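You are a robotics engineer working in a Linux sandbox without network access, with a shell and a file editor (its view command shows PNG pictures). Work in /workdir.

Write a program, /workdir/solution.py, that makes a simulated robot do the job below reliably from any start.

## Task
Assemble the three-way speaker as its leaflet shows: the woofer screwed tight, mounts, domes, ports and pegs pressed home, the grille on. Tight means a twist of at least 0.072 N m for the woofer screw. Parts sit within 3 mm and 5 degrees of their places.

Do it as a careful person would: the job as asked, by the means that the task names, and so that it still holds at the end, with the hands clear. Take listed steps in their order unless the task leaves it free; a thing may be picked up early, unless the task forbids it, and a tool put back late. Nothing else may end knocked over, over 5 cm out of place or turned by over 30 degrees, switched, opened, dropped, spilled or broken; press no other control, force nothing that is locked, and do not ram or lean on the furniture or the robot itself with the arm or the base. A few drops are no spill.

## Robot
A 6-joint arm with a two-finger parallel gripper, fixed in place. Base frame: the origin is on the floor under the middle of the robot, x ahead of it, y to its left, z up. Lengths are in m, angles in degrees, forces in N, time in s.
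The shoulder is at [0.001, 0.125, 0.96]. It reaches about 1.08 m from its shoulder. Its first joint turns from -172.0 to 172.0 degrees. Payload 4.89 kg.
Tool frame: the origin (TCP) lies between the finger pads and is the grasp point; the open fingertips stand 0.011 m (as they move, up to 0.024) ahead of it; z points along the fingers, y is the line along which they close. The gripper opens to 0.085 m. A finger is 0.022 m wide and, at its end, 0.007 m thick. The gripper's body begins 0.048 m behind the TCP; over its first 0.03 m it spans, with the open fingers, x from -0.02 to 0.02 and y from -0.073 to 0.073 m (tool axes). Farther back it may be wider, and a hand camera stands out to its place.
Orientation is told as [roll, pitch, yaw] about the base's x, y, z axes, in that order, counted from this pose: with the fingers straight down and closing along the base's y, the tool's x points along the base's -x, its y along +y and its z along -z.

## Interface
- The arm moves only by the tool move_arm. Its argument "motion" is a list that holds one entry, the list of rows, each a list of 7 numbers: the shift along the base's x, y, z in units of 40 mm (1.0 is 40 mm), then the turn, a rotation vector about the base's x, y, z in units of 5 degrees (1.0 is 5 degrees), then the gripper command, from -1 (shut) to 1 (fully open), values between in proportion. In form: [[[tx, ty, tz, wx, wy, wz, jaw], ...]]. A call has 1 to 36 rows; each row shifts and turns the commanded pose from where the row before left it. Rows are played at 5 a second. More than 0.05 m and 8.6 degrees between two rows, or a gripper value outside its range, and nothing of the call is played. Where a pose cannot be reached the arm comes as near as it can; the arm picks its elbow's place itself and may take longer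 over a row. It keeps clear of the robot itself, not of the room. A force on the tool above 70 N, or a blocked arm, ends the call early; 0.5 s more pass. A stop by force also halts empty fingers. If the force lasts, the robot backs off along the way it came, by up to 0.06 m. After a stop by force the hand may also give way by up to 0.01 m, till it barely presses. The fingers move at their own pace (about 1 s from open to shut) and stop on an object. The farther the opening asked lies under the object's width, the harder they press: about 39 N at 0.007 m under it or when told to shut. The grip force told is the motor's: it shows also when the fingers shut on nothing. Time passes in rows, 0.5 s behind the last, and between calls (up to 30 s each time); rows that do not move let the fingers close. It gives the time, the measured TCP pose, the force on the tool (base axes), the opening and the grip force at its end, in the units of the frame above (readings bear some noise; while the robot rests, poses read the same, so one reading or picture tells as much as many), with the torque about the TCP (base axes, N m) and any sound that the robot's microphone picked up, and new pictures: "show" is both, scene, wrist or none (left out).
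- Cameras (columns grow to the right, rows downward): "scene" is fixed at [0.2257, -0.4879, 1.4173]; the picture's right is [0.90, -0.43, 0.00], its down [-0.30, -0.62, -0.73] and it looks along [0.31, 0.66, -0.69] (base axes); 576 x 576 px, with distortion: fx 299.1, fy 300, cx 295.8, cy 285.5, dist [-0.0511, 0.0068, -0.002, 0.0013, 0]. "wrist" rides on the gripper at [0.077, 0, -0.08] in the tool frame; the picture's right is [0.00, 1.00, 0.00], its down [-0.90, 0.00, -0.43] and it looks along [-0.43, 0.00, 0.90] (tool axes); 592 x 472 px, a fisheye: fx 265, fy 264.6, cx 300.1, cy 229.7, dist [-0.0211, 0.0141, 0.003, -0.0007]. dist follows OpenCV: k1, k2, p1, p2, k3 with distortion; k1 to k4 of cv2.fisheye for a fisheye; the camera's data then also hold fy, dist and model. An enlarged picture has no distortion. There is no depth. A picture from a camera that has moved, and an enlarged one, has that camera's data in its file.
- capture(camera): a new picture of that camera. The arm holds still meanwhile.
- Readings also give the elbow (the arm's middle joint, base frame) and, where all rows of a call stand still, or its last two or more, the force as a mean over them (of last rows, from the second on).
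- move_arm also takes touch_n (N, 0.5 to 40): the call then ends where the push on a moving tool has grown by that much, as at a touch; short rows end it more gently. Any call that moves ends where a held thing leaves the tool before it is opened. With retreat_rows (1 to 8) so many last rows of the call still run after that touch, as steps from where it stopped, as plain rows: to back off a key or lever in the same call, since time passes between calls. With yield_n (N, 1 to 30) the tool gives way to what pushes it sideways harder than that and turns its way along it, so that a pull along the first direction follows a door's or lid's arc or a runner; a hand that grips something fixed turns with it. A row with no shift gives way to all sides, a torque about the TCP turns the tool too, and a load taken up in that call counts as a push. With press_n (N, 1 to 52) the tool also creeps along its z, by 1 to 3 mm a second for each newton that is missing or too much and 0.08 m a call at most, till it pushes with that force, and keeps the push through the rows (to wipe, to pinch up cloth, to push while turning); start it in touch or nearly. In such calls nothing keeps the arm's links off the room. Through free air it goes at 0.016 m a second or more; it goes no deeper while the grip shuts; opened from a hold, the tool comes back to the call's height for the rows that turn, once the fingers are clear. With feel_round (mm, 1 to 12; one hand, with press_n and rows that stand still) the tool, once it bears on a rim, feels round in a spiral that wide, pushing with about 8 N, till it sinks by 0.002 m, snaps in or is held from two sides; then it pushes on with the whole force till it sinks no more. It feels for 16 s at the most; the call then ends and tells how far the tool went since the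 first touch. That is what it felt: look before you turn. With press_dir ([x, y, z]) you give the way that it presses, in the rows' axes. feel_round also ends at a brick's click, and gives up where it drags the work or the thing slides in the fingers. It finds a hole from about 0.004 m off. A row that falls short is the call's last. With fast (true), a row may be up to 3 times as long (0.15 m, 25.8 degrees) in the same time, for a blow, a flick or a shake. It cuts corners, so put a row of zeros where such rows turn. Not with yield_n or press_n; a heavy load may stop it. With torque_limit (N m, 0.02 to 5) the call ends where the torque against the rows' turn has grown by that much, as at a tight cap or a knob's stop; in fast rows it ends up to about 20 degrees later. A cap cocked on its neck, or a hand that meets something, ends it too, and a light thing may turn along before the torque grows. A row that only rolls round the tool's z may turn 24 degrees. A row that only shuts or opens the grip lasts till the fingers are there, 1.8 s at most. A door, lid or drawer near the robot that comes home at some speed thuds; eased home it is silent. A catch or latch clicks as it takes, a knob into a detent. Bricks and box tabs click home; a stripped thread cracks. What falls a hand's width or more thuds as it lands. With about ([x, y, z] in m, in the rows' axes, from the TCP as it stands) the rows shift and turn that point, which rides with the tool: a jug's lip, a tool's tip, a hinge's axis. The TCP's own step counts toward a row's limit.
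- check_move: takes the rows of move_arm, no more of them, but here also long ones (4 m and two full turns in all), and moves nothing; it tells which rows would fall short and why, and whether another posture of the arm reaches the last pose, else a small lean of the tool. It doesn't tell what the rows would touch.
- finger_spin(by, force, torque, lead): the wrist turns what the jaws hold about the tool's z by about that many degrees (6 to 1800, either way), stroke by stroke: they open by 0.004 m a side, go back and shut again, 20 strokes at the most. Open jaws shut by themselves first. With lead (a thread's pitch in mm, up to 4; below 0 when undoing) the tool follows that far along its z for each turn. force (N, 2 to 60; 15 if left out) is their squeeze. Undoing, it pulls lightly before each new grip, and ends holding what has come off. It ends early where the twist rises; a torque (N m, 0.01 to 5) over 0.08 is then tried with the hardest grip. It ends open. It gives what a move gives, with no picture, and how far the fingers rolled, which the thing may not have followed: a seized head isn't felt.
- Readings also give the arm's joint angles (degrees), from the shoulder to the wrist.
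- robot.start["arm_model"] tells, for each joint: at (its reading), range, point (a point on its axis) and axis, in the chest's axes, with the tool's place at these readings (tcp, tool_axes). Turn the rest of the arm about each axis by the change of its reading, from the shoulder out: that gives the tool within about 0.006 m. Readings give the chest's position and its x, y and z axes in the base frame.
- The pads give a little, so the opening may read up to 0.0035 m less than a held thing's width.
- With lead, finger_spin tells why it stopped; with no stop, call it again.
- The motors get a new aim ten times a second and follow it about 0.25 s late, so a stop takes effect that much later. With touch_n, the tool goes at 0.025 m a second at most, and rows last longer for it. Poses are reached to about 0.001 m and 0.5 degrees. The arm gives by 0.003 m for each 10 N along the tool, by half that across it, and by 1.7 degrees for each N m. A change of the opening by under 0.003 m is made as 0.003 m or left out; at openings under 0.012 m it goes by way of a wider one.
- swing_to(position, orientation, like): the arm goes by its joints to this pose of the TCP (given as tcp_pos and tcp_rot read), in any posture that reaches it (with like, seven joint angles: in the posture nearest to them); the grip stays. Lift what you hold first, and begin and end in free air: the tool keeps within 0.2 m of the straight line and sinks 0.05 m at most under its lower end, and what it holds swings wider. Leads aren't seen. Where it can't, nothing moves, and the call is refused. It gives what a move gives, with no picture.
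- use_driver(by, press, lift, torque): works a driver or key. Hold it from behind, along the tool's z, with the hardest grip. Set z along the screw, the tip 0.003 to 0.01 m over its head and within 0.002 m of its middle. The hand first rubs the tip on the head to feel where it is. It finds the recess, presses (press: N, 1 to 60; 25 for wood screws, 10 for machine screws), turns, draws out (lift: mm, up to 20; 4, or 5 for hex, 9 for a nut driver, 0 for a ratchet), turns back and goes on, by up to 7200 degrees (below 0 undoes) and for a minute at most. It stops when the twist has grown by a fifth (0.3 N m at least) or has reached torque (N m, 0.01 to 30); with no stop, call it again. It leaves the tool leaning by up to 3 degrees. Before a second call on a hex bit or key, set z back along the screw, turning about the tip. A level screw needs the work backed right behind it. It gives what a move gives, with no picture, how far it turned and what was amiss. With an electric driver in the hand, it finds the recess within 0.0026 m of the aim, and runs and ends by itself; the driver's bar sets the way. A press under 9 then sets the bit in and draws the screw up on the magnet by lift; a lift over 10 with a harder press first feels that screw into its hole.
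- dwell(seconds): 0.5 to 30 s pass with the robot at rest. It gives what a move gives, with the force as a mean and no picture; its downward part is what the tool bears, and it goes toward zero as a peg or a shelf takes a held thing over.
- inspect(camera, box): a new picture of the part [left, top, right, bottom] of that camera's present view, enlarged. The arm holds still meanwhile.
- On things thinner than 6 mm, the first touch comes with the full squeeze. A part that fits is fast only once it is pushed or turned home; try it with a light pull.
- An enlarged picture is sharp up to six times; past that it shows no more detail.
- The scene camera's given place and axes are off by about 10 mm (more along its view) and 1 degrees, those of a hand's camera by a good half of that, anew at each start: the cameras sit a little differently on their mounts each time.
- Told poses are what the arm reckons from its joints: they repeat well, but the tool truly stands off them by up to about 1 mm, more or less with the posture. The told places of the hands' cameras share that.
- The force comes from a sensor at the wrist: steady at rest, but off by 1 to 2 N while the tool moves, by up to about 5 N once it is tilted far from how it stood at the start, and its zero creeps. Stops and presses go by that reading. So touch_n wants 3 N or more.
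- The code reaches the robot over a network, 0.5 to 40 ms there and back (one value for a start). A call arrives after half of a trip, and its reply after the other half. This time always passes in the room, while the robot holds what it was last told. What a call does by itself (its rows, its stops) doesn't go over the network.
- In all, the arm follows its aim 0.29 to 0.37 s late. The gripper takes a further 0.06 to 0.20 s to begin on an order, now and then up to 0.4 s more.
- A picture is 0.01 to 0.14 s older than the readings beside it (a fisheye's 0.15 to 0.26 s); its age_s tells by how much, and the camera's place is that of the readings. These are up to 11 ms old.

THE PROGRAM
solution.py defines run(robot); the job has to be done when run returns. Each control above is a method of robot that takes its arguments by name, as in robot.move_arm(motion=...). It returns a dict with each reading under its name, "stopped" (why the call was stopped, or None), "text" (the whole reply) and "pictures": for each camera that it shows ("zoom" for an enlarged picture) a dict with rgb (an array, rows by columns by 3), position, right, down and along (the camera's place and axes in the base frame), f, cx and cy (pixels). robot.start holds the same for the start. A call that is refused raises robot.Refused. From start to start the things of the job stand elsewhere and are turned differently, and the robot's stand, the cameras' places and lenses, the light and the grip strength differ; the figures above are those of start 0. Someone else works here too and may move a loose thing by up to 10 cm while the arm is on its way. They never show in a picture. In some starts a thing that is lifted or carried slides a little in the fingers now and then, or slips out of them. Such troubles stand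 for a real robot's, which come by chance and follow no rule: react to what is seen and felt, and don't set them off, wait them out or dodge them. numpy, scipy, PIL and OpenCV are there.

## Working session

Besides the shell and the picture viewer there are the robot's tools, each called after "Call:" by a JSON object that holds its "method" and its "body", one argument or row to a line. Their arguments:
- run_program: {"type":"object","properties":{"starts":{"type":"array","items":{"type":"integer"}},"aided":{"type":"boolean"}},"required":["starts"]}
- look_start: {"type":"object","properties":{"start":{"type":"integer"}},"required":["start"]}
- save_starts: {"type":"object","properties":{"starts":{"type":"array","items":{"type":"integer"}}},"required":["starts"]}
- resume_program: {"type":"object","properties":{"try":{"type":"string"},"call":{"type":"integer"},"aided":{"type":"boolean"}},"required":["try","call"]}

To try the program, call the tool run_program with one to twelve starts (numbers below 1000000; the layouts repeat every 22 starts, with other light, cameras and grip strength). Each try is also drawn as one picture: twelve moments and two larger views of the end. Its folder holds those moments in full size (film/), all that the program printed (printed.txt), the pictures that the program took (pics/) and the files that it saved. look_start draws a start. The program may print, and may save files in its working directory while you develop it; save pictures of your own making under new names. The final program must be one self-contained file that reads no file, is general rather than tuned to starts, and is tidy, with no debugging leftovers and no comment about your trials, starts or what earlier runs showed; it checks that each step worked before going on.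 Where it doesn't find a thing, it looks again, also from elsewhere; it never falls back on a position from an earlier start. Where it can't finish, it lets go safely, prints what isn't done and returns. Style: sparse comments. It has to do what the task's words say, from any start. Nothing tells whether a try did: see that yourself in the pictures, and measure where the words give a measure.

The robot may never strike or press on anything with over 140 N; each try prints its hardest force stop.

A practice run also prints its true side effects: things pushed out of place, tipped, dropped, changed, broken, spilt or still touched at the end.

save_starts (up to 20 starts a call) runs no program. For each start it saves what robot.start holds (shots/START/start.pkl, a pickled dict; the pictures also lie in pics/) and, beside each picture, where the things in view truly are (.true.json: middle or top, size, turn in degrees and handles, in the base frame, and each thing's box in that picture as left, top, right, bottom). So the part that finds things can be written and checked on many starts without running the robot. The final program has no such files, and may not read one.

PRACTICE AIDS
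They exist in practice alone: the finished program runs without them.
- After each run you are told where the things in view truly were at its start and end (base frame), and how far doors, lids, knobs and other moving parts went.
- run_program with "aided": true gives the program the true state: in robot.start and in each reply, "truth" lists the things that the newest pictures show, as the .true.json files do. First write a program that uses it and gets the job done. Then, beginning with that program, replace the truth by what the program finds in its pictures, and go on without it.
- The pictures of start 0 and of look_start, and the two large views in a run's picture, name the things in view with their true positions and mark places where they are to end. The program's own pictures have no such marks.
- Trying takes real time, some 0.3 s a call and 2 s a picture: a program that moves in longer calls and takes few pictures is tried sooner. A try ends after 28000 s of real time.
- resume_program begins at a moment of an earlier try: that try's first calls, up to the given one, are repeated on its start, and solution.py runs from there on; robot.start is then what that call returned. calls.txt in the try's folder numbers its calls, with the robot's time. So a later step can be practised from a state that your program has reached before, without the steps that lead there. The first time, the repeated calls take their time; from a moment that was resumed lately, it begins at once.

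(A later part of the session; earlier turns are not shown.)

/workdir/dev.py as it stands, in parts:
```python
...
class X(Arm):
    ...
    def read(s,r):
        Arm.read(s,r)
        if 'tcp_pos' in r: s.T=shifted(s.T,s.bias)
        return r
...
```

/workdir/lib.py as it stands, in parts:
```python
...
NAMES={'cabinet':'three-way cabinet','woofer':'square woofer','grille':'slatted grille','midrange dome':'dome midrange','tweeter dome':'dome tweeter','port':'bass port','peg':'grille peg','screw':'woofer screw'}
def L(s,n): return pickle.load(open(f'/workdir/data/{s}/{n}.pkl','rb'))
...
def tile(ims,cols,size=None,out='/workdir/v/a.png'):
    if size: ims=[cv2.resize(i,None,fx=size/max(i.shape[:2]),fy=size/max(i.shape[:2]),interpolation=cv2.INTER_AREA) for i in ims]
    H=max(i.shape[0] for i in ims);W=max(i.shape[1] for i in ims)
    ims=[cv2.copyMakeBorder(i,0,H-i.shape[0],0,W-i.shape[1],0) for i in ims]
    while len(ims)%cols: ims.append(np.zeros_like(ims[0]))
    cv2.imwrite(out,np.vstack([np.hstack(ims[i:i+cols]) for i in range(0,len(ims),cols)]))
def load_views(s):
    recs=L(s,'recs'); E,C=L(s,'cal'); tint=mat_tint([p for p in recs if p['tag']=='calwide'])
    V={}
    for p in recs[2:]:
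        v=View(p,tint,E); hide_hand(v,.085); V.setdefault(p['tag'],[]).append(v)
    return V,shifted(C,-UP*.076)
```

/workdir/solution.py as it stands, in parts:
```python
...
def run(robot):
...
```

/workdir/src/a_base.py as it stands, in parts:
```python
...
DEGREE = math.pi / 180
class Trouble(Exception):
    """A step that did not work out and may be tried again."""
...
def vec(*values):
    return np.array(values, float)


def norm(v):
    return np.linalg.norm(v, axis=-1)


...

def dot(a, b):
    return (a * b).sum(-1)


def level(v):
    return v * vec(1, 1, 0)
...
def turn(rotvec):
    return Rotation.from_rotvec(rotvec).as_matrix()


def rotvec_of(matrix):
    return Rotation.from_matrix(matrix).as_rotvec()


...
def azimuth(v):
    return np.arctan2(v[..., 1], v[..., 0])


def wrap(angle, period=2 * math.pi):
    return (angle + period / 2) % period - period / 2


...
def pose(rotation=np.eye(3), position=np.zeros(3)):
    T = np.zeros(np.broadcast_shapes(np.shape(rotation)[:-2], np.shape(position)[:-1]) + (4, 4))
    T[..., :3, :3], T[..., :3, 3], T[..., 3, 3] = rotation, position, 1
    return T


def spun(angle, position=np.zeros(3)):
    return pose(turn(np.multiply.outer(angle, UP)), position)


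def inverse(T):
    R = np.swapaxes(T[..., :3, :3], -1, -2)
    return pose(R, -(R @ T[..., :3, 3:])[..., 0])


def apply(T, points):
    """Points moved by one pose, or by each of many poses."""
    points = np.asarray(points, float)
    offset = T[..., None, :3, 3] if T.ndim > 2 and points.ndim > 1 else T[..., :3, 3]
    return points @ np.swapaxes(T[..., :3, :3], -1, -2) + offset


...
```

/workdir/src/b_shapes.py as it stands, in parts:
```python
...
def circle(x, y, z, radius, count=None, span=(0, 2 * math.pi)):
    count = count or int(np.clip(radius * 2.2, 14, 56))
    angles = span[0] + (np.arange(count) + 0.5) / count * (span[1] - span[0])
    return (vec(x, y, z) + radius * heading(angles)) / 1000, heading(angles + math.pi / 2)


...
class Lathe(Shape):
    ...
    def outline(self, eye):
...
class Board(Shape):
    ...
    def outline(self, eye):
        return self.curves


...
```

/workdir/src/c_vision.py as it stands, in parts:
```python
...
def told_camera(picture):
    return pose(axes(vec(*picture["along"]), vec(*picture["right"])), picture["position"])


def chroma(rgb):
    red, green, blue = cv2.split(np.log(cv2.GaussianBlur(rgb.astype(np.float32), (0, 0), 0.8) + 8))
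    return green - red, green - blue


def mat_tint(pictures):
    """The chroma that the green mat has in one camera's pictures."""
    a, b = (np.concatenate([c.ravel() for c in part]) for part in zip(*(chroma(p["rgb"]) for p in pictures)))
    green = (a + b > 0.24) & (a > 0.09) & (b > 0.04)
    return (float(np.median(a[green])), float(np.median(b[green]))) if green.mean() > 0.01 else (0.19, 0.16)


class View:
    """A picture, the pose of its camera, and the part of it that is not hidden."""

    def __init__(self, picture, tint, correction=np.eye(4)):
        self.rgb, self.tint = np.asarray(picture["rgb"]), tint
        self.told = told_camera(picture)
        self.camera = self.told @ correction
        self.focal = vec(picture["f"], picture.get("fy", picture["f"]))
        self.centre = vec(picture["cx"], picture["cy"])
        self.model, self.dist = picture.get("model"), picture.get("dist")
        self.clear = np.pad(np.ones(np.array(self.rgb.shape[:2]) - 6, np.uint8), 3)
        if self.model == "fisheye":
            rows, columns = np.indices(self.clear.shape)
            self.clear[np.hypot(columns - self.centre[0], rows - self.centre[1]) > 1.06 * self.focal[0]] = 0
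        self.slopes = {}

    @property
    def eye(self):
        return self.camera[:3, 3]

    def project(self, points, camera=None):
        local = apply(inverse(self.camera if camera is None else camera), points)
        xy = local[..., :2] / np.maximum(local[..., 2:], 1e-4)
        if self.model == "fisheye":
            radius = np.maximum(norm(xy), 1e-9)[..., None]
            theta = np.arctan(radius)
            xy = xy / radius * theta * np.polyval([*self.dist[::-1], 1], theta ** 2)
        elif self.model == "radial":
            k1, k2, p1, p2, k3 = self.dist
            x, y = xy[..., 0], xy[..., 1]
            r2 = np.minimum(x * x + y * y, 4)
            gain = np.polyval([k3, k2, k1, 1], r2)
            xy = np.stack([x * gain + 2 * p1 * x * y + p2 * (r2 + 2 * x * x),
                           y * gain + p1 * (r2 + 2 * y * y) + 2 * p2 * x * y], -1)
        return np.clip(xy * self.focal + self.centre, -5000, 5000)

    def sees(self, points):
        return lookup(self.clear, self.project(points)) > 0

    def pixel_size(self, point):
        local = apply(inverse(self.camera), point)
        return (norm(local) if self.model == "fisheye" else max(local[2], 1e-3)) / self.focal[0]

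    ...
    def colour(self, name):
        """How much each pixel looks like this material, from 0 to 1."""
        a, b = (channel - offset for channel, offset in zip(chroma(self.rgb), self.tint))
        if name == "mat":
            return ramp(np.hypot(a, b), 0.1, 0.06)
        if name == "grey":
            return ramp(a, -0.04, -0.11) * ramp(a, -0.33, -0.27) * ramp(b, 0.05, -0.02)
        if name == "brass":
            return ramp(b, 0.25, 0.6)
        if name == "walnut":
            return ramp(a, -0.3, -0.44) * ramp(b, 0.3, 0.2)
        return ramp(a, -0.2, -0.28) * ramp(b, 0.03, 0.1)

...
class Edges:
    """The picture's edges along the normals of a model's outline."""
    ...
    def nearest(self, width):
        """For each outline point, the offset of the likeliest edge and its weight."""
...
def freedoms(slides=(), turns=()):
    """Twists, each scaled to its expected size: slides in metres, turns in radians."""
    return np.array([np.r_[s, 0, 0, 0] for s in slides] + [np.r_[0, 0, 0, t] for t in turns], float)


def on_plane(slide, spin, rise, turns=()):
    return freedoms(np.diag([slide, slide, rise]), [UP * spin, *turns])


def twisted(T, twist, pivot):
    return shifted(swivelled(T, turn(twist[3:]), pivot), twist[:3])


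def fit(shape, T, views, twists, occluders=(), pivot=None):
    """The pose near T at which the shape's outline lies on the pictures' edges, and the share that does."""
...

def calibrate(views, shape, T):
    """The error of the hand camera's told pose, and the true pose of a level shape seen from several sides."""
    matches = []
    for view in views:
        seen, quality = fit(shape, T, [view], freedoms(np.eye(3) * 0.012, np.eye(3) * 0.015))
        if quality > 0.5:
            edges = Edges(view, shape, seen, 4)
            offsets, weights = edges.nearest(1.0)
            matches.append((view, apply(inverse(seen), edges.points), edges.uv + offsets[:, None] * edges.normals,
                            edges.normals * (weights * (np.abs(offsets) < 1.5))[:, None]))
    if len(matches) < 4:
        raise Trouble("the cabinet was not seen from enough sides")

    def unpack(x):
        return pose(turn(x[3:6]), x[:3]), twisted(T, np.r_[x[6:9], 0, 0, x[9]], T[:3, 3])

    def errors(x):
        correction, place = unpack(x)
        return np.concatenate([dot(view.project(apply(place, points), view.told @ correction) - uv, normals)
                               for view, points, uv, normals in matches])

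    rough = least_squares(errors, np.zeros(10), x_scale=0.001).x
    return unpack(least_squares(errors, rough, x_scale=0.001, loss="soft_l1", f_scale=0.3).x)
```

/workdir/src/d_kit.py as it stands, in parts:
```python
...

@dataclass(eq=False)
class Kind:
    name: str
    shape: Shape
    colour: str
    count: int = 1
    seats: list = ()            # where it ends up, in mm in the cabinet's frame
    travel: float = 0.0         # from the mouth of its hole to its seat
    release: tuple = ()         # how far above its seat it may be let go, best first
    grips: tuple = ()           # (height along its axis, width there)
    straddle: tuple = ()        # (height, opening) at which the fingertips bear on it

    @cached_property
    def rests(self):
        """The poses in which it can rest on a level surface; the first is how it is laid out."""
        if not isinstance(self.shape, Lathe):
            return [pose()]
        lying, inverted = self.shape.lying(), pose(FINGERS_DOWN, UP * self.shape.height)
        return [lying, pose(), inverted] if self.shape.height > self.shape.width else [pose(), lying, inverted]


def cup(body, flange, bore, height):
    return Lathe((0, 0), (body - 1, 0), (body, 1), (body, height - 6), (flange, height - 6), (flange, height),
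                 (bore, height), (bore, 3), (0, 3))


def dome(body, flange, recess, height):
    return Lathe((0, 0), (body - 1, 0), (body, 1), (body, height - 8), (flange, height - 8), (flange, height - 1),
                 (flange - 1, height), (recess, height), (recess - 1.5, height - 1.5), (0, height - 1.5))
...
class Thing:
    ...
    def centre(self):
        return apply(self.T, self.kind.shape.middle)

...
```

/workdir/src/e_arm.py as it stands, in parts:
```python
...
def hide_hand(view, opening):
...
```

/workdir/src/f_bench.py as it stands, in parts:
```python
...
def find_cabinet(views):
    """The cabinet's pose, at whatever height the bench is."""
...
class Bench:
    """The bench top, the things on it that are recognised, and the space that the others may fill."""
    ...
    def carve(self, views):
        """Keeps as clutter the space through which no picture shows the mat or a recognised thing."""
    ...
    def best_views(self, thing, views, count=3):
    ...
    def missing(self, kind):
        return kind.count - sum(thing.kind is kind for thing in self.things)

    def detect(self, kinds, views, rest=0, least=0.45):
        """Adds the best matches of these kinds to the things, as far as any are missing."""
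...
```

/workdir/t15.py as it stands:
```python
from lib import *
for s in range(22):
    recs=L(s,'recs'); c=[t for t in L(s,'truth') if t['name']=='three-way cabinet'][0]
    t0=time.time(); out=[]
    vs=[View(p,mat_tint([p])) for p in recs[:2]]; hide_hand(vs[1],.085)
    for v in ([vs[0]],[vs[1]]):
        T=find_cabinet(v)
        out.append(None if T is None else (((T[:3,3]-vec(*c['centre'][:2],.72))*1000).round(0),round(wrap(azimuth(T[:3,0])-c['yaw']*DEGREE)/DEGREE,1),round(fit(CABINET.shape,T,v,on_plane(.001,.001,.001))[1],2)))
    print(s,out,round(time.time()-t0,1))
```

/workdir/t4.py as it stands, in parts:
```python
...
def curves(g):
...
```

```bash
cd /workdir; rm src/d_parts.py src/b_arm.py; ls src; python3 t15.py
```

```text
__pycache__
a_base.py
b_shapes.py
c_vision.py
d_kit.py
e_arm.py
f_bench.py
0 [(array([ -78., -163.,   94.]), np.float64(2.0), np.float64(0.46)), (array([-243.,  188.,  -53.]), np.float64(108.7), np.float64(0.51))] 12.2
1 [(array([-5., -4., -0.]), np.float64(0.2), np.float64(0.79)), (array([-250.,  195.,  -45.]), np.float64(1.4), np.float64(0.46))] 9.3
2 [(array([-269.,  213.,  -58.]), np.float64(86.6), np.float64(0.58)), (array([-1., -2.,  7.]), np.float64(-0.0), np.float64(0.93))] 9.7
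3 [None, None] 7.8
4 [(array([-15.,   8., -11.]), np.float64(0.4), np.float64(0.91)), None] 11.1
5 [(array([-211.,  245.,  -68.]), np.float64(0.6), np.float64(0.49)), (array([-200.,  170.,  -55.]), np.float64(-178.8), np.float64(0.5))] 10.1
6 [(array([-246.,  244.,  -33.]), np.float64(-179.7), np.float64(0.46)), None] 8.4
7 [(array([ 25.,  -6., -18.]), np.float64(0.4), np.float64(0.82)), None] 9.6
8 [(array([-5., -6., 32.]), np.float64(1.3), np.float64(0.88)), (array([-266.,  245.,  -55.]), np.float64(-172.9), np.float64(0.5))] 8.3
9 [(array([-0.,  5., -2.]), np.float64(-0.1), np.float64(0.73)), None] 11.3
10 [(array([10.,  2., -8.]), np.float64(1.4), np.float64(0.81)), None] 9.6
11 [None, (array([-7., -8.,  4.]), np.float64(-0.5), np.float64(0.93))] 11.3
12 [None, (array([-7., -4.,  7.]), np.float64(-0.1), np.float64(0.93))] 10.2
13 [(array([-16., -14., -13.]), np.float64(-0.3), np.float64(0.88)), None] 10.3
14 [None, None] 8.9
15 [(array([-215.,  239.,  -30.]), np.float64(-172.3), np.float64(0.48)), (array([-214.,  264.,  -68.]), np.float64(9.7), np.float64(0.45))] 10.4
16 [(array([ 7.,  1., 13.]), np.float64(0.0), np.float64(0.88)), (array([-8.,  4.,  8.]), np.float64(-0.1), np.float64(0.94))] 9.4
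17 [(array([-233.,  237.,  -59.]), np.float64(-166.4), np.float64(0.47)), (array([ 10.,   6., -14.]), np.float64(0.2), np.float64(0.61))] 10.3
18 [(array([ 0., 10., -3.]), np.float64(0.8), np.float64(0.78)), None] 9.8
19 [(array([-4.,  3., -1.]), np.float64(0.3), np.float64(0.73)), None] 9.2
20 [(array([-10.,  -5.,  27.]), np.float64(0.2), np.float64(0.92)), None] 9.8
21 [(array([ -3., 381., -54.]), np.float64(-21.6), np.float64(0.47)), None] 10.9
```

```bash
cd /workdir; cat > t15.py <<'E'
from lib import *
for s in range(0,22,2):
    recs=L(s,'recs'); c=[t for t in L(s,'truth') if t['name']=='three-way cabinet'][0]
    t0=time.time(); out=[]
    for p in [p for p in recs if p['tag']=='survey'][-3:]+[p for p in recs if p['tag']=='calwide'][3:4]:
        v=View(p,mat_tint([p])); hide_hand(v,.085)
        T=find_cabinet([v])
        out.append(None if T is None else (int(norm(T[:3,3]-vec(*c['centre'][:2],.72))*1000),int(wrap(azimuth(T[:3,0])-c['yaw']*DEGREE)/DEGREE),float(round(fit(CABINET.shape,T,[v],on_plane(.001,.001,.001))[1],2))))
    st=L(s,'start'); print(s,out,round(time.time()-t0,1),st['tcp_pos'],round(np.degrees(azimuth(vec(*c['centre'])-vec(.06,0,0))-azimuth(vec(*st['tcp_pos'])-vec(.06,0,0)))))
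E
python3 t15.py &
cat > t16.py <<'E'
from lib import *
for s in map(int,sys.argv[1:]):
    V,C=load_views(s); th=L(s,'truth'); t0=time.time()
    wides=V['calwide']+V['survey']; zooms=V['cal']+V['tile']
    b=Bench(Thing(CABINET,C),vec(.06,0,.96),wides)
    b.detect([GRILLE,*BLOCKS],wides); t1=time.time()
    b.detect(PARTS,zooms+wides); t2=time.time()
    b.carve(wides+zooms); t3=time.time()
    bad=[]; low=[]
    for t in b.things[1:]:
        c=[vec(*x['centre']) for x in th if x['name']==NAMES.get(t.kind.name,t.kind.name)]
        e=min([norm((x-t.centre)) for x in c],default=.999)*1000
        if e>3.2 or t.note[1]<.6 or t.note[0]<.45: bad.append((t.kind.name,round(float(e),1),t.note))
    print(s,'depth',round(b.depth,2),'missing',[k.name for k in PARTS+BLOCKS if b.missing(k)],bad,'rej',[(t.kind.name,t.note) for t in b.rejected],np.round([t1-t0,t2-t1,t3-t2],1),flush=True)
    pickle.dump(([(t.kind.name,t.T) for t in b.things],b.frame,b.depth,np.packbits(b.filled),b.filled.shape),open(f'data/{s}/bench.pkl','wb'))
E
python3 t16.py 0 1 2 3; wait
```

```text
0 depth 0.7 missing ['screw', 'midrange dome'] [('screw block', 999.0, (0.75, 0.72, 3)), ('grille', 4.1, (0.74, 0.73, 3)), ('peg block', 1.2, (0.91, 0.52, 3)), ('tweeter dome', 2.8, (0.94, 0.57, 3)), ('port', 2.7, (0.86, 0.49, 3)), ('peg', 11.2, (0.73, 0.5, 3)), ('peg', 4.6, (0.75, 0.48, 3)), ('peg', 3.1, (0.68, 0.51, 3)), ('peg', 4.5, (0.72, 0.46, 3)), ('woofer', 2.4, (0.55, 0.51, 3))] rej [('tweeter mount', (0.83, 0.49, 3))] [ 6.3 36.2  8.3]
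1 depth 0.69 missing ['screw'] [('screw', 268.3, (0.71, 0.48, 3)), ('screw', 2.1, (0.7, 0.46, 3))] rej [('screw block', (0.74, 0.52, 3))] [ 5.3 40.7  8.9]
0 [None, (5, 0, 0.86), (7, 0, 0.96), (4, 0, 0.92)] 13.4 [0.412, 0.3136, 1.0638] -5
2 [(7, 0, 0.86), (6, 0, 0.91), (4, 0, 0.97), (5, 0, 0.91)] 16.3 [0.5236, 0.2897, 1.0232] -13
4 [None, None, None, (8, 0, 0.94)] 13.8 [0.2768, 0.5159, 1.084] -35
6 [None, None, None, (4, 0, 0.87)] 14.6 [0.6151, 0.0591, 0.991] 28
8 [(3, 0, 0.93), (3, 0, 0.88), (3, 0, 0.93), (3, 0, 0.94)] 15.1 [0.5298, 0.1834, 0.987] 11
10 [None, None, None, (10, 0, 0.97)] 12.3 [0.5544, 0.0796, 1.0102] 25
12 [(5, 0, 0.83), None, None, (10, 0, 0.88)] 14.1 [0.4375, 0.2931, 1.0638] -4
14 [(6, 0, 0.76), None, (3, 1, 0.82), (5, 0, 0.87)] 14.9 [0.5985, 0.0025, 0.9869] 25
16 [None, (20, 0, 0.83), None, (15, 0, 0.89)] 14.5 [0.447, -0.3638, 1.0295] -9
18 [(3, 0, 0.82), None, (8, 0, 0.93), (4, 0, 0.96)] 13.5 [0.2801, 0.3904, 1.0484] -34
20 [(3, 0, 0.95), (6, 0, 0.98), (3, 0, 0.97), (5, 0, 0.95)] 15.4 [0.1628, -0.4085, 1.0635] 44
2 depth 0.69 missing ['woofer', 'screw'] [('tweeter dome', 3.6, (0.97, 0.7, 3)), ('midrange dome', 3.4, (0.97, 0.61, 3)), ('peg', 1.7, (0.77, 0.57, 3)), ('peg', 11.5, (0.74, 0.54, 3))] rej [('tweeter mount', (0.82, 0.63, 3))] [ 6.1 44.7  6.3]
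3 depth 0.7 missing ['screw'] [('screw block', 999.0, (0.77, 0.95, 3)), ('grille', 3.5, (0.84, 0.78, 3)), ('woofer', 4.1, (0.6, 0.94, 3)), ('peg', 2.5, (0.79, 0.51, 3)), ('screw', 3.1, (0.81, 0.48, 3)), ('screw', 1.8, (0.74, 0.45, 3))] rej [('peg block', (0.82, 0.48, 3)), ('tweeter mount', (0.85, 0.58, 3)), ('tweeter dome', (0.71, 0.61, 3))] [ 4.9 29.5  4.7]
```

```bash
cd /workdir; cat > t17.py <<'E'
from lib import *
s=int(sys.argv[1]); V,C=load_views(s); th=L(s,'truth'); things,frame,depth,bits,shape=L(s,'bench'); K={k.name:k for k in PARTS+BLOCKS+[CABINET]}
b=Bench(Thing(CABINET,C),vec(.06,0,.96),V['calwide']+V['survey']); b.things=[Thing(K[n],T) for n,T in things]
ims=[]
for t in b.things:
    if t.kind.name not in sys.argv[2].split(','): continue
    c=[vec(*x['centre']) for x in th if x['name']==NAMES.get(t.kind.name,t.kind.name)]
    print(t.kind.name,(min([t.centre-x for x in c],key=norm)*1000).round(1))
    for v in b.best_views(t,sum(V.values(),[])):
        u=v.project(t.centre); r=t.kind.shape.radius*1.5/v.pixel_size(t.centre); sc=130/r
        im=cv2.warpAffine(v.rgb[...,::-1],np.array([[sc,0,130-u[0]*sc],[0,sc,130-u[1]*sc]]),(260,260),flags=cv2.INTER_CUBIC)
        P,_=t.kind.shape.outline(apply(inverse(t.T),v.eye))
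        for q in (v.project(apply(t.T,P))-u)*sc+130: cv2.circle(im,(int(q[0]*8),int(q[1]*8)),6,(255,0,255),-1,cv2.LINE_AA,3)
        ims.append(im)
tile(ims,6)
print(C[:3,3])
E
python3 t17.py 0 "peg,port,screw,tweeter dome,woofer"
```

```text
port [-0.5 -0.5 -0.8]
tweeter dome [-0.9 -0.6 -2.6]
port [-1.2 -1.9 -1.6]
peg [  0.9   2.  -11. ]
peg [ 0.8  2.1 -4.1]
peg [ 1.  -1.7  2.5]
peg [ 2.5  2.7 -2.6]
woofer [-1.9  0.1  1.4]
[0.7607 0.5268 0.7197]
```

View /workdir/v/a.png

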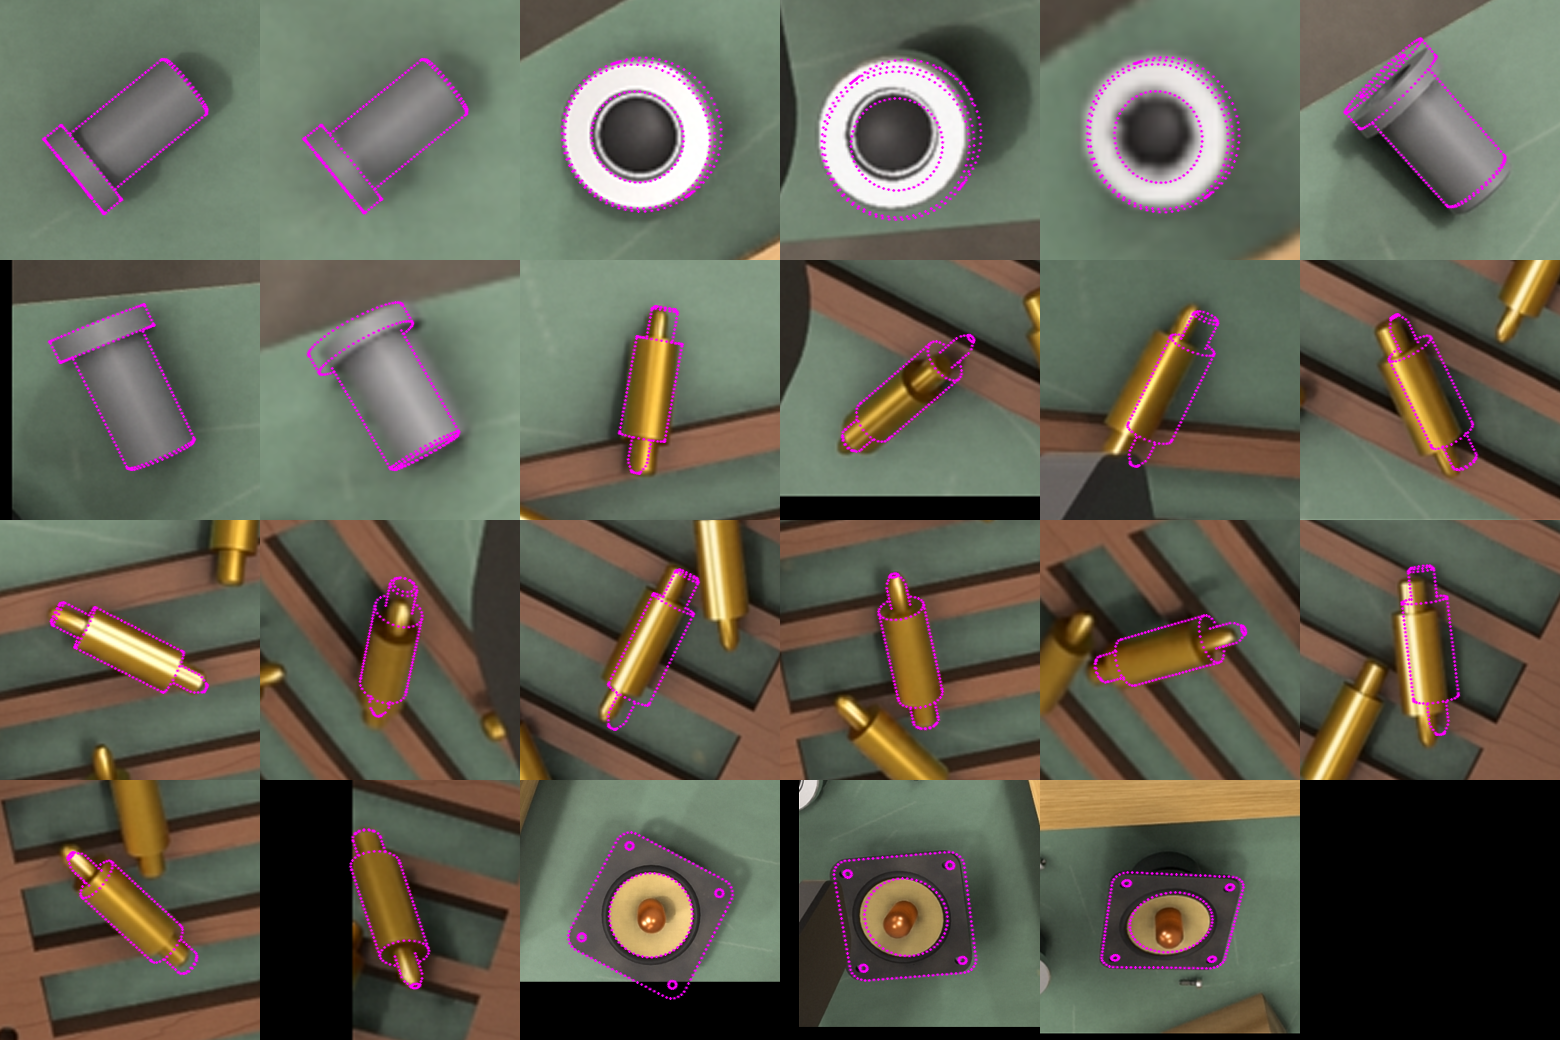

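```bash
cd /workdir; cat > t18.py <<'E'
from lib import *
K={NAMES.get(k.name,k.name):k for k in [WOOFER,*MOUNTS,*DOMES,CABINET,GRILLE,*BLOCKS]}
for s in map(int,sys.argv[1:]):
    V,C=load_views(s); th=L(s,'truth'); recs=L(s,'recs'); E,_=L(s,'cal'); print(s,E[:3,3]*1000,rotvec_of(E[:3,:3])/DEGREE)
    for tag in('cal','calwide','tile','survey'):
      for i,v in enumerate(V[tag]):
        if tag in('survey','calwide') and i%3: continue
        out=[]
        for x in th:
            k=K.get(x['name'])
            if not k: continue
            T=spun(x['yaw']*DEGREE,vec(*x['centre'][:2],.72))
            if v.sees(Thing(k,T).skin).mean()<.7 or v.pixel_size(T[:3,3])>.002: continue
            T2,q=fit(k.shape,T,[v],on_plane(.002,.01,1e-5))
            if q>.7: d=(T2[:3,3]-T[:3,3])*1000; out.append(f"{k.name[:1]+k.name.split()[-1][:3]}({d[0]:.1f},{d[1]:.1f})")
        p=[p for p in recs if p['tag']==tag][i]
        if out: print(tag,i,p['age_s'],np.round(p['joints'])[[0,1,3,4,5,6]],*out)
E
python3 t18.py 0 1
```

```text
0 [ 3.5901 -0.2415 -4.9786] [ 0.22   -0.329   0.0725]
cal 0 0.188 [  33.   33.   77.  141.  104. -146.] ccab(-0.5,-1.4) wwoo(-3.2,-1.6)
cal 1 0.172 [ 20.  42.  48.  99.  85. -97.] ccab(-0.1,-1.0)
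cal 2 0.162 [28. 54. 11. 60. 91. -9.] ccab(-0.6,-1.3)
cal 3 0.186 [ 26.  29.  69. 108.  88. -11.] ccab(-0.4,-1.4)
cal 4 0.163 [ 34.  43.  48. 100.  92.  78.] ccab(-0.6,-1.1) wwoo(-2.7,-2.0) mdom(-4.3,-0.3)
cal 5 0.186 [ 19.  32.  78. 133.  66. 125.] ccab(-0.1,-1.5)
calwide 0 0.165 [  33.   33.   77.  141.  104. -146.] ccab(0.4,-0.6) wwoo(-2.5,-0.4) mdom(-3.5,0.3) tmou(-2.9,1.1)
calwide 3 0.172 [ 26.  29.  69. 108.  88. -11.] ccab(-0.6,-2.1) wwoo(-3.2,-2.3) mmou(-1.4,1.7) mdom(-4.4,-1.3) tmou(-3.6,0.3) pblo(0.9,2.6)
tile 0 0.18 [-11.  44.  50. 111.  70. 132.] tdom(0.5,2.0)
tile 1 0.164 [  2.  61.  19.  97.  71. 134.] wwoo(1.2,0.8)
tile 2 0.187 [ 14.  57.  28. 105.  70. 134.] wwoo(-1.6,0.5)
tile 4 0.168 [ 42.  63.  15.  96.  71. 134.] ggri(-0.3,1.2)
tile 6 0.168 [ 58.  38.  52.  74.  93. -10.] pblo(-1.9,-1.2)
tile 7 0.169 [42. 52. 28. 63. 93. -9.] pblo(-0.3,1.2)
tile 8 0.169 [ 28.  26.  72.  81.  93. -11.] mmou(-0.3,-0.7)
tile 9 0.192 [22. 52. 27. 65. 92. -9.] ccab(1.3,-1.6) wwoo(-0.6,-2.4) tmou(-2.1,0.1)
tile 10 0.193 [ 5. 43. 45. 70. 93. -9.] mdom(0.4,-1.6) tmou(0.8,-0.1) tdom(-1.2,-0.6)
survey 0 0.193 [-11.  44.  50. 111.  70. 132.] mdom(2.1,2.8) tdom(-0.0,3.0)
survey 3 0.167 [ 28.  59.  23.  99.  71. 134.] ggri(0.9,4.4)
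survey 6 0.192 [ 58.  38.  52.  74.  93. -10.] mmou(-3.6,-3.6) pblo(-1.5,-1.7)
survey 9 0.172 [22. 52. 27. 65. 92. -9.] wwoo(-1.4,-3.2) mmou(0.0,1.0) mdom(-2.3,-2.7) tmou(-2.1,-0.2) tdom(-4.3,-1.4) pblo(2.6,1.9)
1 [-2.7361  3.6612  9.1106] [ 0.038   0.1026 -0.0552]
cal 0 0.166 [  31.   28.   85.  144.  104. -146.] ccab(-0.7,0.6) tmou(-0.1,0.3)
cal 1 0.169 [ 16.  36.  59. 104.  85. -98.] ccab(-0.9,0.3) tmou(-0.4,-0.3)
cal 2 0.163 [ 25.  48.  22.  63.  91. -10.] ccab(-0.7,0.4) tmou(-0.2,-0.1)
cal 3 0.193 [ 23.  24.  78. 110.  88. -12.] ccab(-0.5,0.1)
cal 4 0.188 [ 32.  36.  60. 105.  92.  78.] ccab(-0.5,0.6) wwoo(0.4,-0.4) mdom(-0.7,0.2) tmou(0.0,0.1)
cal 5 0.173 [ 15.  27.  85. 135.  65. 124.] ccab(-0.6,0.4) tmou(-0.1,-0.0)
calwide 0 0.172 [  31.   28.   85.  144.  104. -146.] ccab(0.2,1.2) wwoo(0.2,0.3) tmou(0.6,1.0) sblo(-0.2,1.3)
calwide 3 0.167 [ 23.  24.  78. 110.  88. -12.] ccab(-0.6,-0.6) ggri(0.2,-0.8) mmou(-0.5,-0.1) tmou(-0.5,-1.0) sblo(-0.9,-0.6) pblo(0.4,0.1)
tile 0 0.185 [-15.  33.  69. 118.  70. 131.] tdom(0.0,-0.2)
tile 1 0.182 [ -8.  59.  25. 104.  70. 134.] tdom(0.4,0.6)
tile 2 0.195 [  5.  56.  28. 102.  71. 134.] wwoo(-0.2,-0.2)
tile 3 0.167 [ 16.  30.  74. 120.  70. 131.] ccab(-0.8,0.4) tmou(-0.2,0.1)
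tile 6 0.189 [ 33.  28.  76. 121.  70. 130.] ggri(-0.8,-0.4) pblo(-0.7,0.1)
tile 9 0.165 [ 47.  27.  69.  80.  93. -11.] pblo(-0.1,0.2)
tile 10 0.195 [ 26.  26.  71.  80.  93. -11.] mmou(-0.2,-0.1) tmou(0.4,-0.8)
tile 11 0.191 [ 7. 41. 47. 71. 93. -9.] tmou(0.8,-0.5) sblo(0.3,-0.2)
survey 0 0.179 [-15.  33.  69. 118.  70. 131.] mdom(-0.1,0.8) tdom(0.2,0.7) sblo(0.6,1.1)
survey 3 0.194 [ 16.  30.  74. 120.  70. 131.] ccab(-1.1,1.3) wwoo(-1.7,0.5) tmou(-0.5,1.2)
survey 6 0.183 [ 33.  28.  76. 121.  70. 130.] ggri(-1.3,0.3) pblo(-0.8,0.8)
survey 9 0.192 [ 47.  27.  69.  80.  93. -11.] mmou(-0.2,-1.4) tmou(0.6,-2.4) pblo(0.4,-0.6)
```

```bash
cd /workdir; cat > t19.py <<'E'
from lib import *
def calib2(views,shape,T,E0):
    matches=[]
    for view in views:
        if view.sees(apply(T,shape.curves[0])).mean()<.4: continue
        seen,quality=fit(shape,T,[view],freedoms(np.eye(3)*0.004,np.eye(3)*0.008))
        if quality>0.6:
            edges=Edges(view,shape,seen,4); offsets,weights=edges.nearest(1.0)
            matches.append((view,apply(inverse(seen),edges.points),edges.uv+offsets[:,None]*edges.normals,edges.normals*(weights*(np.abs(offsets)<1.5))[:,None]))
    def unpack(x): return pose(turn(x[3:6]),x[:3]),twisted(T,np.r_[x[6:9],0,0,x[9]],T[:3,3])
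    def errors(x):
        c,place=unpack(x); out=[]
        for view,points,uv,normals in matches:
            p=view.project(apply(place,points),view.told@c)
            if view.model=='fisheye': p=view.centre+(p-view.centre)*(1+x[12])+x[10:12]*1000
            else: p=view.centre+(p-view.centre)*(1+x[13])
            out.append(dot(p-uv,normals))
        return np.concatenate(out)
    r=least_squares(errors,np.zeros(14),x_scale=.001); r=least_squares(errors,r.x,x_scale=.001,loss='soft_l1',f_scale=.3)
    return r.x,len(matches),np.std(r.fun),unpack(r.x)
for s in map(int,sys.argv[1:]):
    V,C=load_views(s); c=[t for t in L(s,'truth') if t['name']=='three-way cabinet'][0]
    x,n,sd,(E,C2)=calib2(sum(V.values(),[]),CABINET.shape,C,None)
    print(s,n,round(sd,2),(x[:3]*1000).round(2),(x[3:6]/DEGREE).round(2),'off',(x[10:12]*1000).round(2),'scale',(x[12:]*100).round(2),'cab',((C2[:3,3]-vec(*c['centre'][:2],.72))*1000).round(2),round(wrap(azimuth(C2[:3,0])-c['yaw']*DEGREE)/DEGREE,2))
E
python3 t19.py 0 1 2 3 4 5 & python3 t19.py 6 7 8 9 10 11; wait
```

```text
6 20 0.55 [-0.36  0.73  5.23] [ 0.64 -0.1  -0.12] off [-0.44 -0.51] scale [-0.57 -0.81] cab [-0.28  0.56 -0.34] -0.3
7 22 0.62 [ 5.62 -0.06  2.19] [-0.37  0.03 -0.22] off [-0.53 -0.36] scale [ 0.02 -0.14] cab [-1.7  -1.72 -0.53] -0.19
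8 23 0.48 [ 1.   -0.69  1.17] [-0.48 -0.08 -0.13] off [-0.4  -0.36] scale [-0.52 -0.75] cab [0.5  0.34 0.54] 0.29
9 21 0.43 [0.57 3.93 3.11] [-0.62  0.09  0.23] off [-0.53 -0.37] scale [-0.29 -0.26] cab [ 0.3  -2.09 -1.08] -0.1
10 21 0.54 [-9.28  1.85  3.55] [ 0.72 -0.29  0.24] off [-0.37 -0.43] scale [-0.51 -0.64] cab [ 0.13 -0.34 -0.47] 0.34
11 22 0.43 [7.42 2.34 9.14] [-0.13 -0.1  -0.07] off [-0.58 -0.42] scale [-0.34 -0.55] cab [-0.7  -0.41 -1.27] -0.47
0 22 0.47 [ 2.79  0.12 -3.46] [ 0.27 -0.21 -0.67] off [-0.45 -0.43] scale [-0.3  -0.44] cab [-0.25 -1.16 -0.29] 0.07
1 21 0.39 [-2.69  4.01  9.55] [ 0.09  0.1  -0.19] off [-0.41 -0.37] scale [-0.15 -0.17] cab [-0.65  0.4   0.02] 0.36
2 26 0.53 [ 0.69 -5.71  5.58] [-0.31 -0.04  0.06] off [-0.5  -0.39] scale [0.47 0.53] cab [ 0.12 -0.6  -1.51] -0.07
3 22 0.46 [ 2.43 -1.63 15.23] [-0.4  -0.46 -0.03] off [-0.47 -0.29] scale [-0.54 -0.56] cab [ 0.54 -1.43  0.18] -0.49
4 20 0.52 [0.7  4.67 6.31] [-0.09 -0.69  1.17] off [-0.5  -0.46] scale [0.14 0.26] cab [0.86 1.46 0.18] -0.35
5 21 0.46 [-1.49  1.24 -9.45] [0.03 0.01 0.41] off [-0.52 -0.46] scale [-0.05 -0.2 ] cab [ 0.46  1.15 -0.45] -0.01
```

```bash
cd /workdir; python3 - <<'E'
p='src/c_vision.py'; s=open(p).read()
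a=s.index('class View:'); b=s.index('    @property\n    def eye')
s=s[:a]+'''@dataclass
class Lens:
    """How the hand camera differs from what is told of it."""
    tint: tuple
    correction: np.ndarray = field(default_factory=pose)
    gain: float = 1.0


class View:
    """A picture, the pose of its camera, and the part of it that is not hidden."""

    def __init__(self, picture, lens):
        self.rgb, self.lens = np.asarray(picture["rgb"]), lens
        self.told = told_camera(picture)
        self.focal = vec(picture["f"], picture.get("fy", picture["f"]))
        self.centre = vec(picture["cx"], picture["cy"]) - 0.5
        self.fisheye = picture["dist"] if picture.get("model") == "fisheye" else None
        self.clear = np.pad(np.ones(np.array(self.rgb.shape[:2]) - 6, np.uint8), 3)
        if self.fisheye is not None:
            rows, columns = np.indices(self.clear.shape)
            self.clear[np.hypot(columns - self.centre[0], rows - self.centre[1]) > 1.06 * self.focal[0]] = 0
        self.slopes = {}

    @property
    def camera(self):
        return self.told @ self.lens.correction

'''+s[b:]
a=s.index('    def project(self'); b=s.index('    def sees(')
s=s[:a]+'''    def project(self, points, lens=None):
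        lens = lens or self.lens
        local = apply(inverse(self.told @ lens.correction), points)
        xy = local[..., :2] / np.maximum(local[..., 2:], 1e-4)
        if self.fisheye is not None:
            radius = np.maximum(norm(xy), 1e-9)
            theta = np.arctan(radius)
            xy = xy * (theta / radius * np.polyval([*self.fisheye[::-1], 1], theta ** 2))[..., None]
        return np.clip(xy * self.focal * lens.gain + self.centre, -5000, 5000)

'''+s[b:]
s=s.replace('(norm(local) if self.model == "fisheye" else max(local[2], 1e-3))','(max(local[2], 1e-3) if self.fisheye is None else norm(local))')
s=s.replace('zip(chroma(self.rgb), self.tint)','zip(chroma(self.rgb), self.lens.tint)')
a=s.index('def calibrate(')
s=s[:a]+'''def calibrate(views, shape, T, doubt):
    """Corrects the views' lens from a level shape that they show from several sides; gives the shape's pose."""
    matches, lens = [], views[0].lens
    for view in views:
        if view.sees(apply(T, shape.curves[0])).mean() > 0.4:
            seen, quality = fit(shape, T, [view], freedoms(np.eye(3) * doubt, np.eye(3) * 0.012))
            if quality > 0.55:
                edges = Edges(view, shape, seen, 4)
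                offsets, weights = edges.nearest(1.0)
                matches.append((view, apply(inverse(seen), edges.points), edges.uv + offsets[:, None] * edges.normals,
                                edges.normals * (weights * (np.abs(offsets) < 1.5))[:, None]))
    if len(matches) < 6:
        raise Trouble("the cabinet was not seen from enough sides")

    def unpack(x):
        return Lens(lens.tint, pose(turn(x[3:6]), x[:3]), 1 + x[6]), twisted(T, np.r_[x[7:10], 0, 0, x[10]], T[:3, 3])

    def errors(x):
        guess, place = unpack(x)
        return np.concatenate([dot(view.project(apply(place, points), guess) - uv, normals)
                               for view, points, uv, normals in matches] + [x[3:7] * 100])

    rough = least_squares(errors, np.zeros(11), x_scale=0.001).x
    best, T = unpack(least_squares(errors, rough, x_scale=0.001, loss="soft_l1", f_scale=0.3).x)
    lens.correction, lens.gain = best.correction, best.gain
    return T
'''
open(p,'w').write(s)
p='src/a_base.py'; s=open(p).read()
s=s.replace("    return np.linalg.norm(v, axis=-1)","    return np.sqrt(dot(v, v))").replace("    return (a * b).sum(-1)",'    return np.einsum("...i,...i->...", a, b)')
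s=s.replace('''def dot(a, b):
    return np.einsum("...i,...i->...", a, b)


''','').replace('def norm(v):','''def dot(a, b):
    return np.einsum("...i,...i->...", a, b)


def norm(v):''')
open(p,'w').write(s)
p='lib.py'; s=open(p).read()
a=s.index('def load_views')
s=s[:a]+'''def load_views(s):
    recs=L(s,'recs'); E,g,C=L(s,'cal2'); lens=Lens(mat_tint([p for p in recs if p['tag']=='calwide']),E,g)
    V={}
    for p in recs[2:]:
        v=View(p,lens); hide_hand(v,.085); V.setdefault(p['tag'],[]).append(v)
    return V,C
'''
open(p,'w').write(s)
E
cat > t19.py <<'E'
from lib import *
for s in map(int,sys.argv[1:]):
    recs=L(s,'recs'); c=[t for t in L(s,'truth') if t['name']=='three-way cabinet'][0]; t0=time.time()
    lens=Lens(mat_tint([p for p in recs if p['tag']=='calwide']))
    def mk(tags):
        vs=[View(p,lens) for p in recs if p['tag'] in tags]
        for v in vs: hide_hand(v,.085)
        return vs
    C=spun(c['yaw']*DEGREE+.02,vec(*c['centre'][:2],.72)+vec(.008,-.006,.01))
    for tags,d in((('cal','calwide'),.012),(('cal','calwide','tile','survey'),.003)):
        C=calibrate(mk(tags),CABINET.shape,C,d); E=lens.correction
        print(s,(E[:3,3]*1000).round(2),(rotvec_of(E[:3,:3])/DEGREE).round(2),round(lens.gain*100-100,2),'cab',((C[:3,3]-vec(*c['centre'][:2],.72))*1000).round(2),round(wrap(azimuth(C[:3,0])-c['yaw']*DEGREE)/DEGREE,2),round(time.time()-t0,1))
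    pickle.dump((E,lens.gain,C),open(f'data/{s}/cal2.pkl','wb'))
E
python3 t19.py $(seq 0 10) > o1 & python3 t19.py $(seq 11 21) > o2; wait; cat o1; awk 'NR%2==0' o2; python3 t18.py 0 | grep -E "cal 4|tile|survey"
```

```text
0 [ 3.23 -0.45 -5.37] [ 0.23 -0.32 -0.  ] 0.13 cab [-0.29 -1.21 -0.36] -0.6 4.1
0 [ 2.47 -0.06 -4.4 ] [ 0.28 -0.21 -0.68] -0.16 cab [-0.27 -1.18 -0.28] 0.09 7.7
1 [-2.96  3.47  8.63] [ 0.05  0.1  -0.1 ] 0.17 cab [-0.6   0.43 -0.1 ] 0.28 2.8
1 [-2.94  3.87  9.51] [ 0.11  0.1  -0.19] -0.15 cab [-0.67  0.4   0.03] 0.37 5.6
2 [ 0.78 -5.67  7.81] [-0.28 -0.1   0.2 ] -0.09 cab [ 0.04 -0.64 -1.22] -0.18 3.7
2 [ 0.35 -5.81  5.85] [-0.29 -0.03  0.06] 0.44 cab [ 0.11 -0.62 -1.48] -0.07 7.3
3 [ 2.08 -2.05 11.35] [-0.43 -0.44  0.16] 0.46 cab [ 0.48 -1.43  0.27] -0.65 2.0
3 [ 2.14 -1.76 15.04] [-0.37 -0.45 -0.03] -0.51 cab [ 0.53 -1.43  0.19] -0.49 5.5
4 [0.55 4.38 4.19] [-0.11 -0.7   1.11] 0.84 cab [0.88 1.57 0.25] -0.29 2.2
4 [0.28 4.59 6.95] [-0.07 -0.67  1.15] 0.04 cab [0.84 1.46 0.26] -0.33 4.8
5 [ -0.68  -0.04 -11.18] [-0.1  -0.15  0.91] 0.44 cab [ 0.67  1.28 -0.9 ] -0.53 2.8
5 [ -1.93   0.96 -10.43] [0.03 0.04 0.39] 0.12 cab [ 0.46  1.15 -0.48] 0.01 5.7
6 [-0.17 -0.3   1.74] [ 0.54 -0.17 -0.1 ] 0.3 cab [-0.27  0.59 -0.6 ] -0.29 2.7
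6 [-0.72  0.5   3.69] [ 0.65 -0.08 -0.14] -0.33 cab [-0.29  0.59 -0.4 ] -0.26 5.4
7 [ 6.37 -0.62  1.2 ] [-0.42 -0.14  0.41] 0.19 cab [-1.69 -1.64 -0.59] -0.83 2.0
7 [ 5.27 -0.23  1.02] [-0.35  0.04 -0.22] 0.23 cab [-1.71 -1.71 -0.58] -0.18 4.6
8 [ 0.71 -1.46 -1.01] [-0.54 -0.08 -0.14] 0.01 cab [0.58 0.45 0.22] 0.32 2.0
8 [ 0.79 -0.98 -0.35] [-0.48 -0.09 -0.13] -0.28 cab [0.49 0.34 0.5 ] 0.3 4.6
9 [ 0.95  3.09 -0.34] [-0.69 -0.    0.25] 0.78 cab [ 0.41 -2.1  -1.39] -0.12 2.3
9 [0.2  3.79 3.24] [-0.6   0.11  0.23] -0.29 cab [ 0.29 -2.09 -1.08] -0.08 5.0
10 [-10.44   1.77   1.61] [ 0.74 -0.16 -0.18] -0.01 cab [ 0.23 -0.35 -0.79] 0.78 2.8
10 [-9.55  1.62  2.8 ] [ 0.73 -0.29  0.23] -0.4 cab [ 0.13 -0.33 -0.53] 0.36 5.9
11 [6.91 2.12 7.83] [-0.12 -0.06 -0.07] -0.13 cab [-0.71 -0.42 -1.28] -0.46 7.5
12 [-4.61  1.76 10.92] [-0.17  0.88 -0.27] -0.15 cab [ 0.01  1.03 -0.1 ] 0.4 5.6
13 [ 3.52 10.29 18.85] [ 0.34 -0.35  0.14] -0.12 cab [ 0.13 -0.15 -1.9 ] -0.01 7.1
14 [0.11 2.94 3.88] [0.78 0.48 0.55] 0.03 cab [ 0.63  1.17 -0.65] 0.03 5.2
15 [5.35 1.45 0.6 ] [ 0.07 -0.01 -0.27] -0.37 cab [ 0.77  0.12 -0.96] 0.04 4.4
16 [-1.16  0.89 13.63] [-0.34 -0.67 -0.21] -0.03 cab [0.44 0.13 0.13] -0.02 7.1
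17 [ 0.16 -3.61 -4.02] [0.14 0.12 0.3 ] -0.14 cab [ 0.47 -0.08 -0.51] -0.3 5.5
18 [-2.56 -3.38 -0.36] [-0.03  0.67  0.  ] -0.13 cab [ 0.6   0.41 -0.83] 0.07 4.4
19 [ 1.84 -3.49 -3.27] [-0.18  0.35 -0.21] -0.2 cab [ 1.38  1.7  -1.22] -0.27 4.7
20 [-1.27 -2.62  0.78] [-0.68 -0.15 -0.64] -0.06 cab [-0.34  0.82 -0.32] 0.09 5.3
21 [1.38 5.11 6.1 ] [-0.06 -0.36  0.07] -0.16 cab [-0.36  0.47  0.27] 0.1 5.4
cal 4 0.163 [ 34.  43.  48. 100.  92.  78.] ccab(-0.6,-1.2) wwoo(-0.2,-1.0) mdom(-0.1,-0.9)
tile 0 0.18 [-11.  44.  50. 111.  70. 132.] tdom(0.5,-0.3)
tile 1 0.164 [  2.  61.  19.  97.  71. 134.] wwoo(-0.0,-0.7)
tile 2 0.187 [ 14.  57.  28. 105.  70. 134.] wwoo(-0.2,-0.2)
tile 4 0.168 [ 42.  63.  15.  96.  71. 134.] ggri(0.7,-0.1)
tile 6 0.168 [ 58.  38.  52.  74.  93. -10.] pblo(-0.5,0.2)
tile 7 0.169 [42. 52. 28. 63. 93. -9.] pblo(0.3,-0.2)
tile 8 0.169 [ 28.  26.  72.  81.  93. -11.] mmou(-0.1,-0.8)
tile 9 0.192 [22. 52. 27. 65. 92. -9.] ccab(-0.2,-1.3) wwoo(-0.1,-0.6) tmou(-0.1,-0.5)
tile 10 0.193 [ 5. 43. 45. 70. 93. -9.] mdom(-0.2,-0.3) tmou(-0.0,-0.9) tdom(0.2,-0.1)
survey 0 0.193 [-11.  44.  50. 111.  70. 132.] mdom(0.2,0.2) tdom(-0.3,0.1)
survey 3 0.167 [ 28.  59.  23.  99.  71. 134.] ggri(0.6,0.2)
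survey 6 0.192 [ 58.  38.  52.  74.  93. -10.] mmou(-0.7,-0.6) pblo(-0.3,0.1)
survey 9 0.172 [22. 52. 27. 65. 92. -9.] wwoo(-0.7,-1.1) mmou(0.4,-1.0) mdom(0.0,-0.8) tmou(-0.1,-0.1) tdom(-0.2,-0.0) pblo(0.7,-0.4)
```

```bash
cd /workdir; python3 - <<'E'
import cProfile,pstats,sys
sys.argv=['x','0']
cProfile.run(open('t16.py').read(),'/tmp/prof')
pstats.Stats('/tmp/prof').sort_stats('cumtime').print_stats(22)
E
python3 t17.py 0 "peg,screw,midrange dome,tweeter dome,grille"
```

```text
0 depth 0.69 missing ['woofer'] [('screw block', 999.0, (0.81, 0.99, 3)), ('peg', 9.4, (0.73, 0.6, 3)), ('screw', 1.2, (0.73, 0.52, 3)), ('screw', 1.7, (0.79, 0.45, 3)), ('screw', 1.4, (0.73, 0.47, 3)), ('screw', 2.7, (0.74, 0.46, 3))] rej [('peg block', (0.85, 0.57, 3)), ('screw block', (0.81, 0.54, 3)), ('screw block', (0.72, 0.53, 3)), ('tweeter mount', (0.82, 0.53, 3))] [ 6.2 32.2  4.3]
Thu Dec 24 20:01:22 2026    /tmp/prof

         5462924 function calls (5442335 primitive calls) in 43.426 seconds

   Ordered by: cumulative time
   List reduced from 2755 to 22 due to restriction <22>

   ncalls  tottime  percall  cumtime  percall filename:lineno(function)
    545/1    0.005    0.000   43.433   43.433 {built-in method builtins.exec}
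        2    0.046    0.023   38.280   19.140 /workdir/src/f_bench.py:190(detect)
      323    0.395    0.001   28.027    0.087 /workdir/src/f_bench.py:30(sightings)
     2986   16.500    0.006   16.500    0.006 {filter2D}
       95    0.002    0.000    9.409    0.099 /workdir/src/f_bench.py:170(refit)
3700/2463    0.003    0.000    9.386    0.004 {built-in method builtins.max}
      228    0.002    0.000    9.383    0.041 /workdir/src/f_bench.py:180(<genexpr>)
      133    0.137    0.001    9.382    0.071 /workdir/src/c_vision.py:157(fit)
      767    0.017    0.000    6.369    0.008 /workdir/src/c_vision.py:165(survey)
     2283    0.422    0.000    5.960    0.003 /workdir/src/c_vision.py:101(__init__)
      666    1.672    0.003    5.191    0.008 /workdir/src/f_bench.py:104(board_under)
        1    1.220    1.220    4.327    4.327 /workdir/src/f_bench.py:113(carve)
    13512    2.235    0.000    4.025    0.000 /workdir/src/c_vision.py:52(project)
     1884    0.177    0.000    2.927    0.002 /workdir/src/b_shapes.py:92(outline)
    41925    2.853    0.000    2.914    0.000 /workdir/src/a_base.py:94(apply)
    12671    0.016    0.000    2.773    0.000 {built-in method builtins.sum}
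    27882    2.703    0.000    2.703    0.000 {method 'reduce' of 'numpy.ufunc' objects}
     2880    0.261    0.000    2.678    0.001 /workdir/src/c_vision.py:181(<genexpr>)
     2157    0.385    0.000    2.417    0.001 /workdir/src/c_vision.py:127(agreement)
     3606    0.514    0.000    2.314    0.001 /workdir/src/b_shapes.py:60(unhidden)
     8680    0.007    0.000    2.136    0.000 {method 'all' of 'numpy.ndarray' objects}


grille [ 0.8 -0.4 -0.7]
tweeter dome [ 0.3 -0.4 -2.4]
midrange dome [ 0.  -0.8 -2.1]
peg [ 0.6 -0.7 -0.4]
peg [-0.1 -0.4  0.7]
peg [ 0.2 -0.2 -0.5]
peg [ 2.4 -0.9 -9. ]
screw [ 0.9 -0.8  0.2]
screw [ 0.9 -1.4  0.3]
screw [ 0.7 -1.2  0.1]
screw [ 1.3 -2.3  0. ]
[0.7607 0.5268 0.7197]
```

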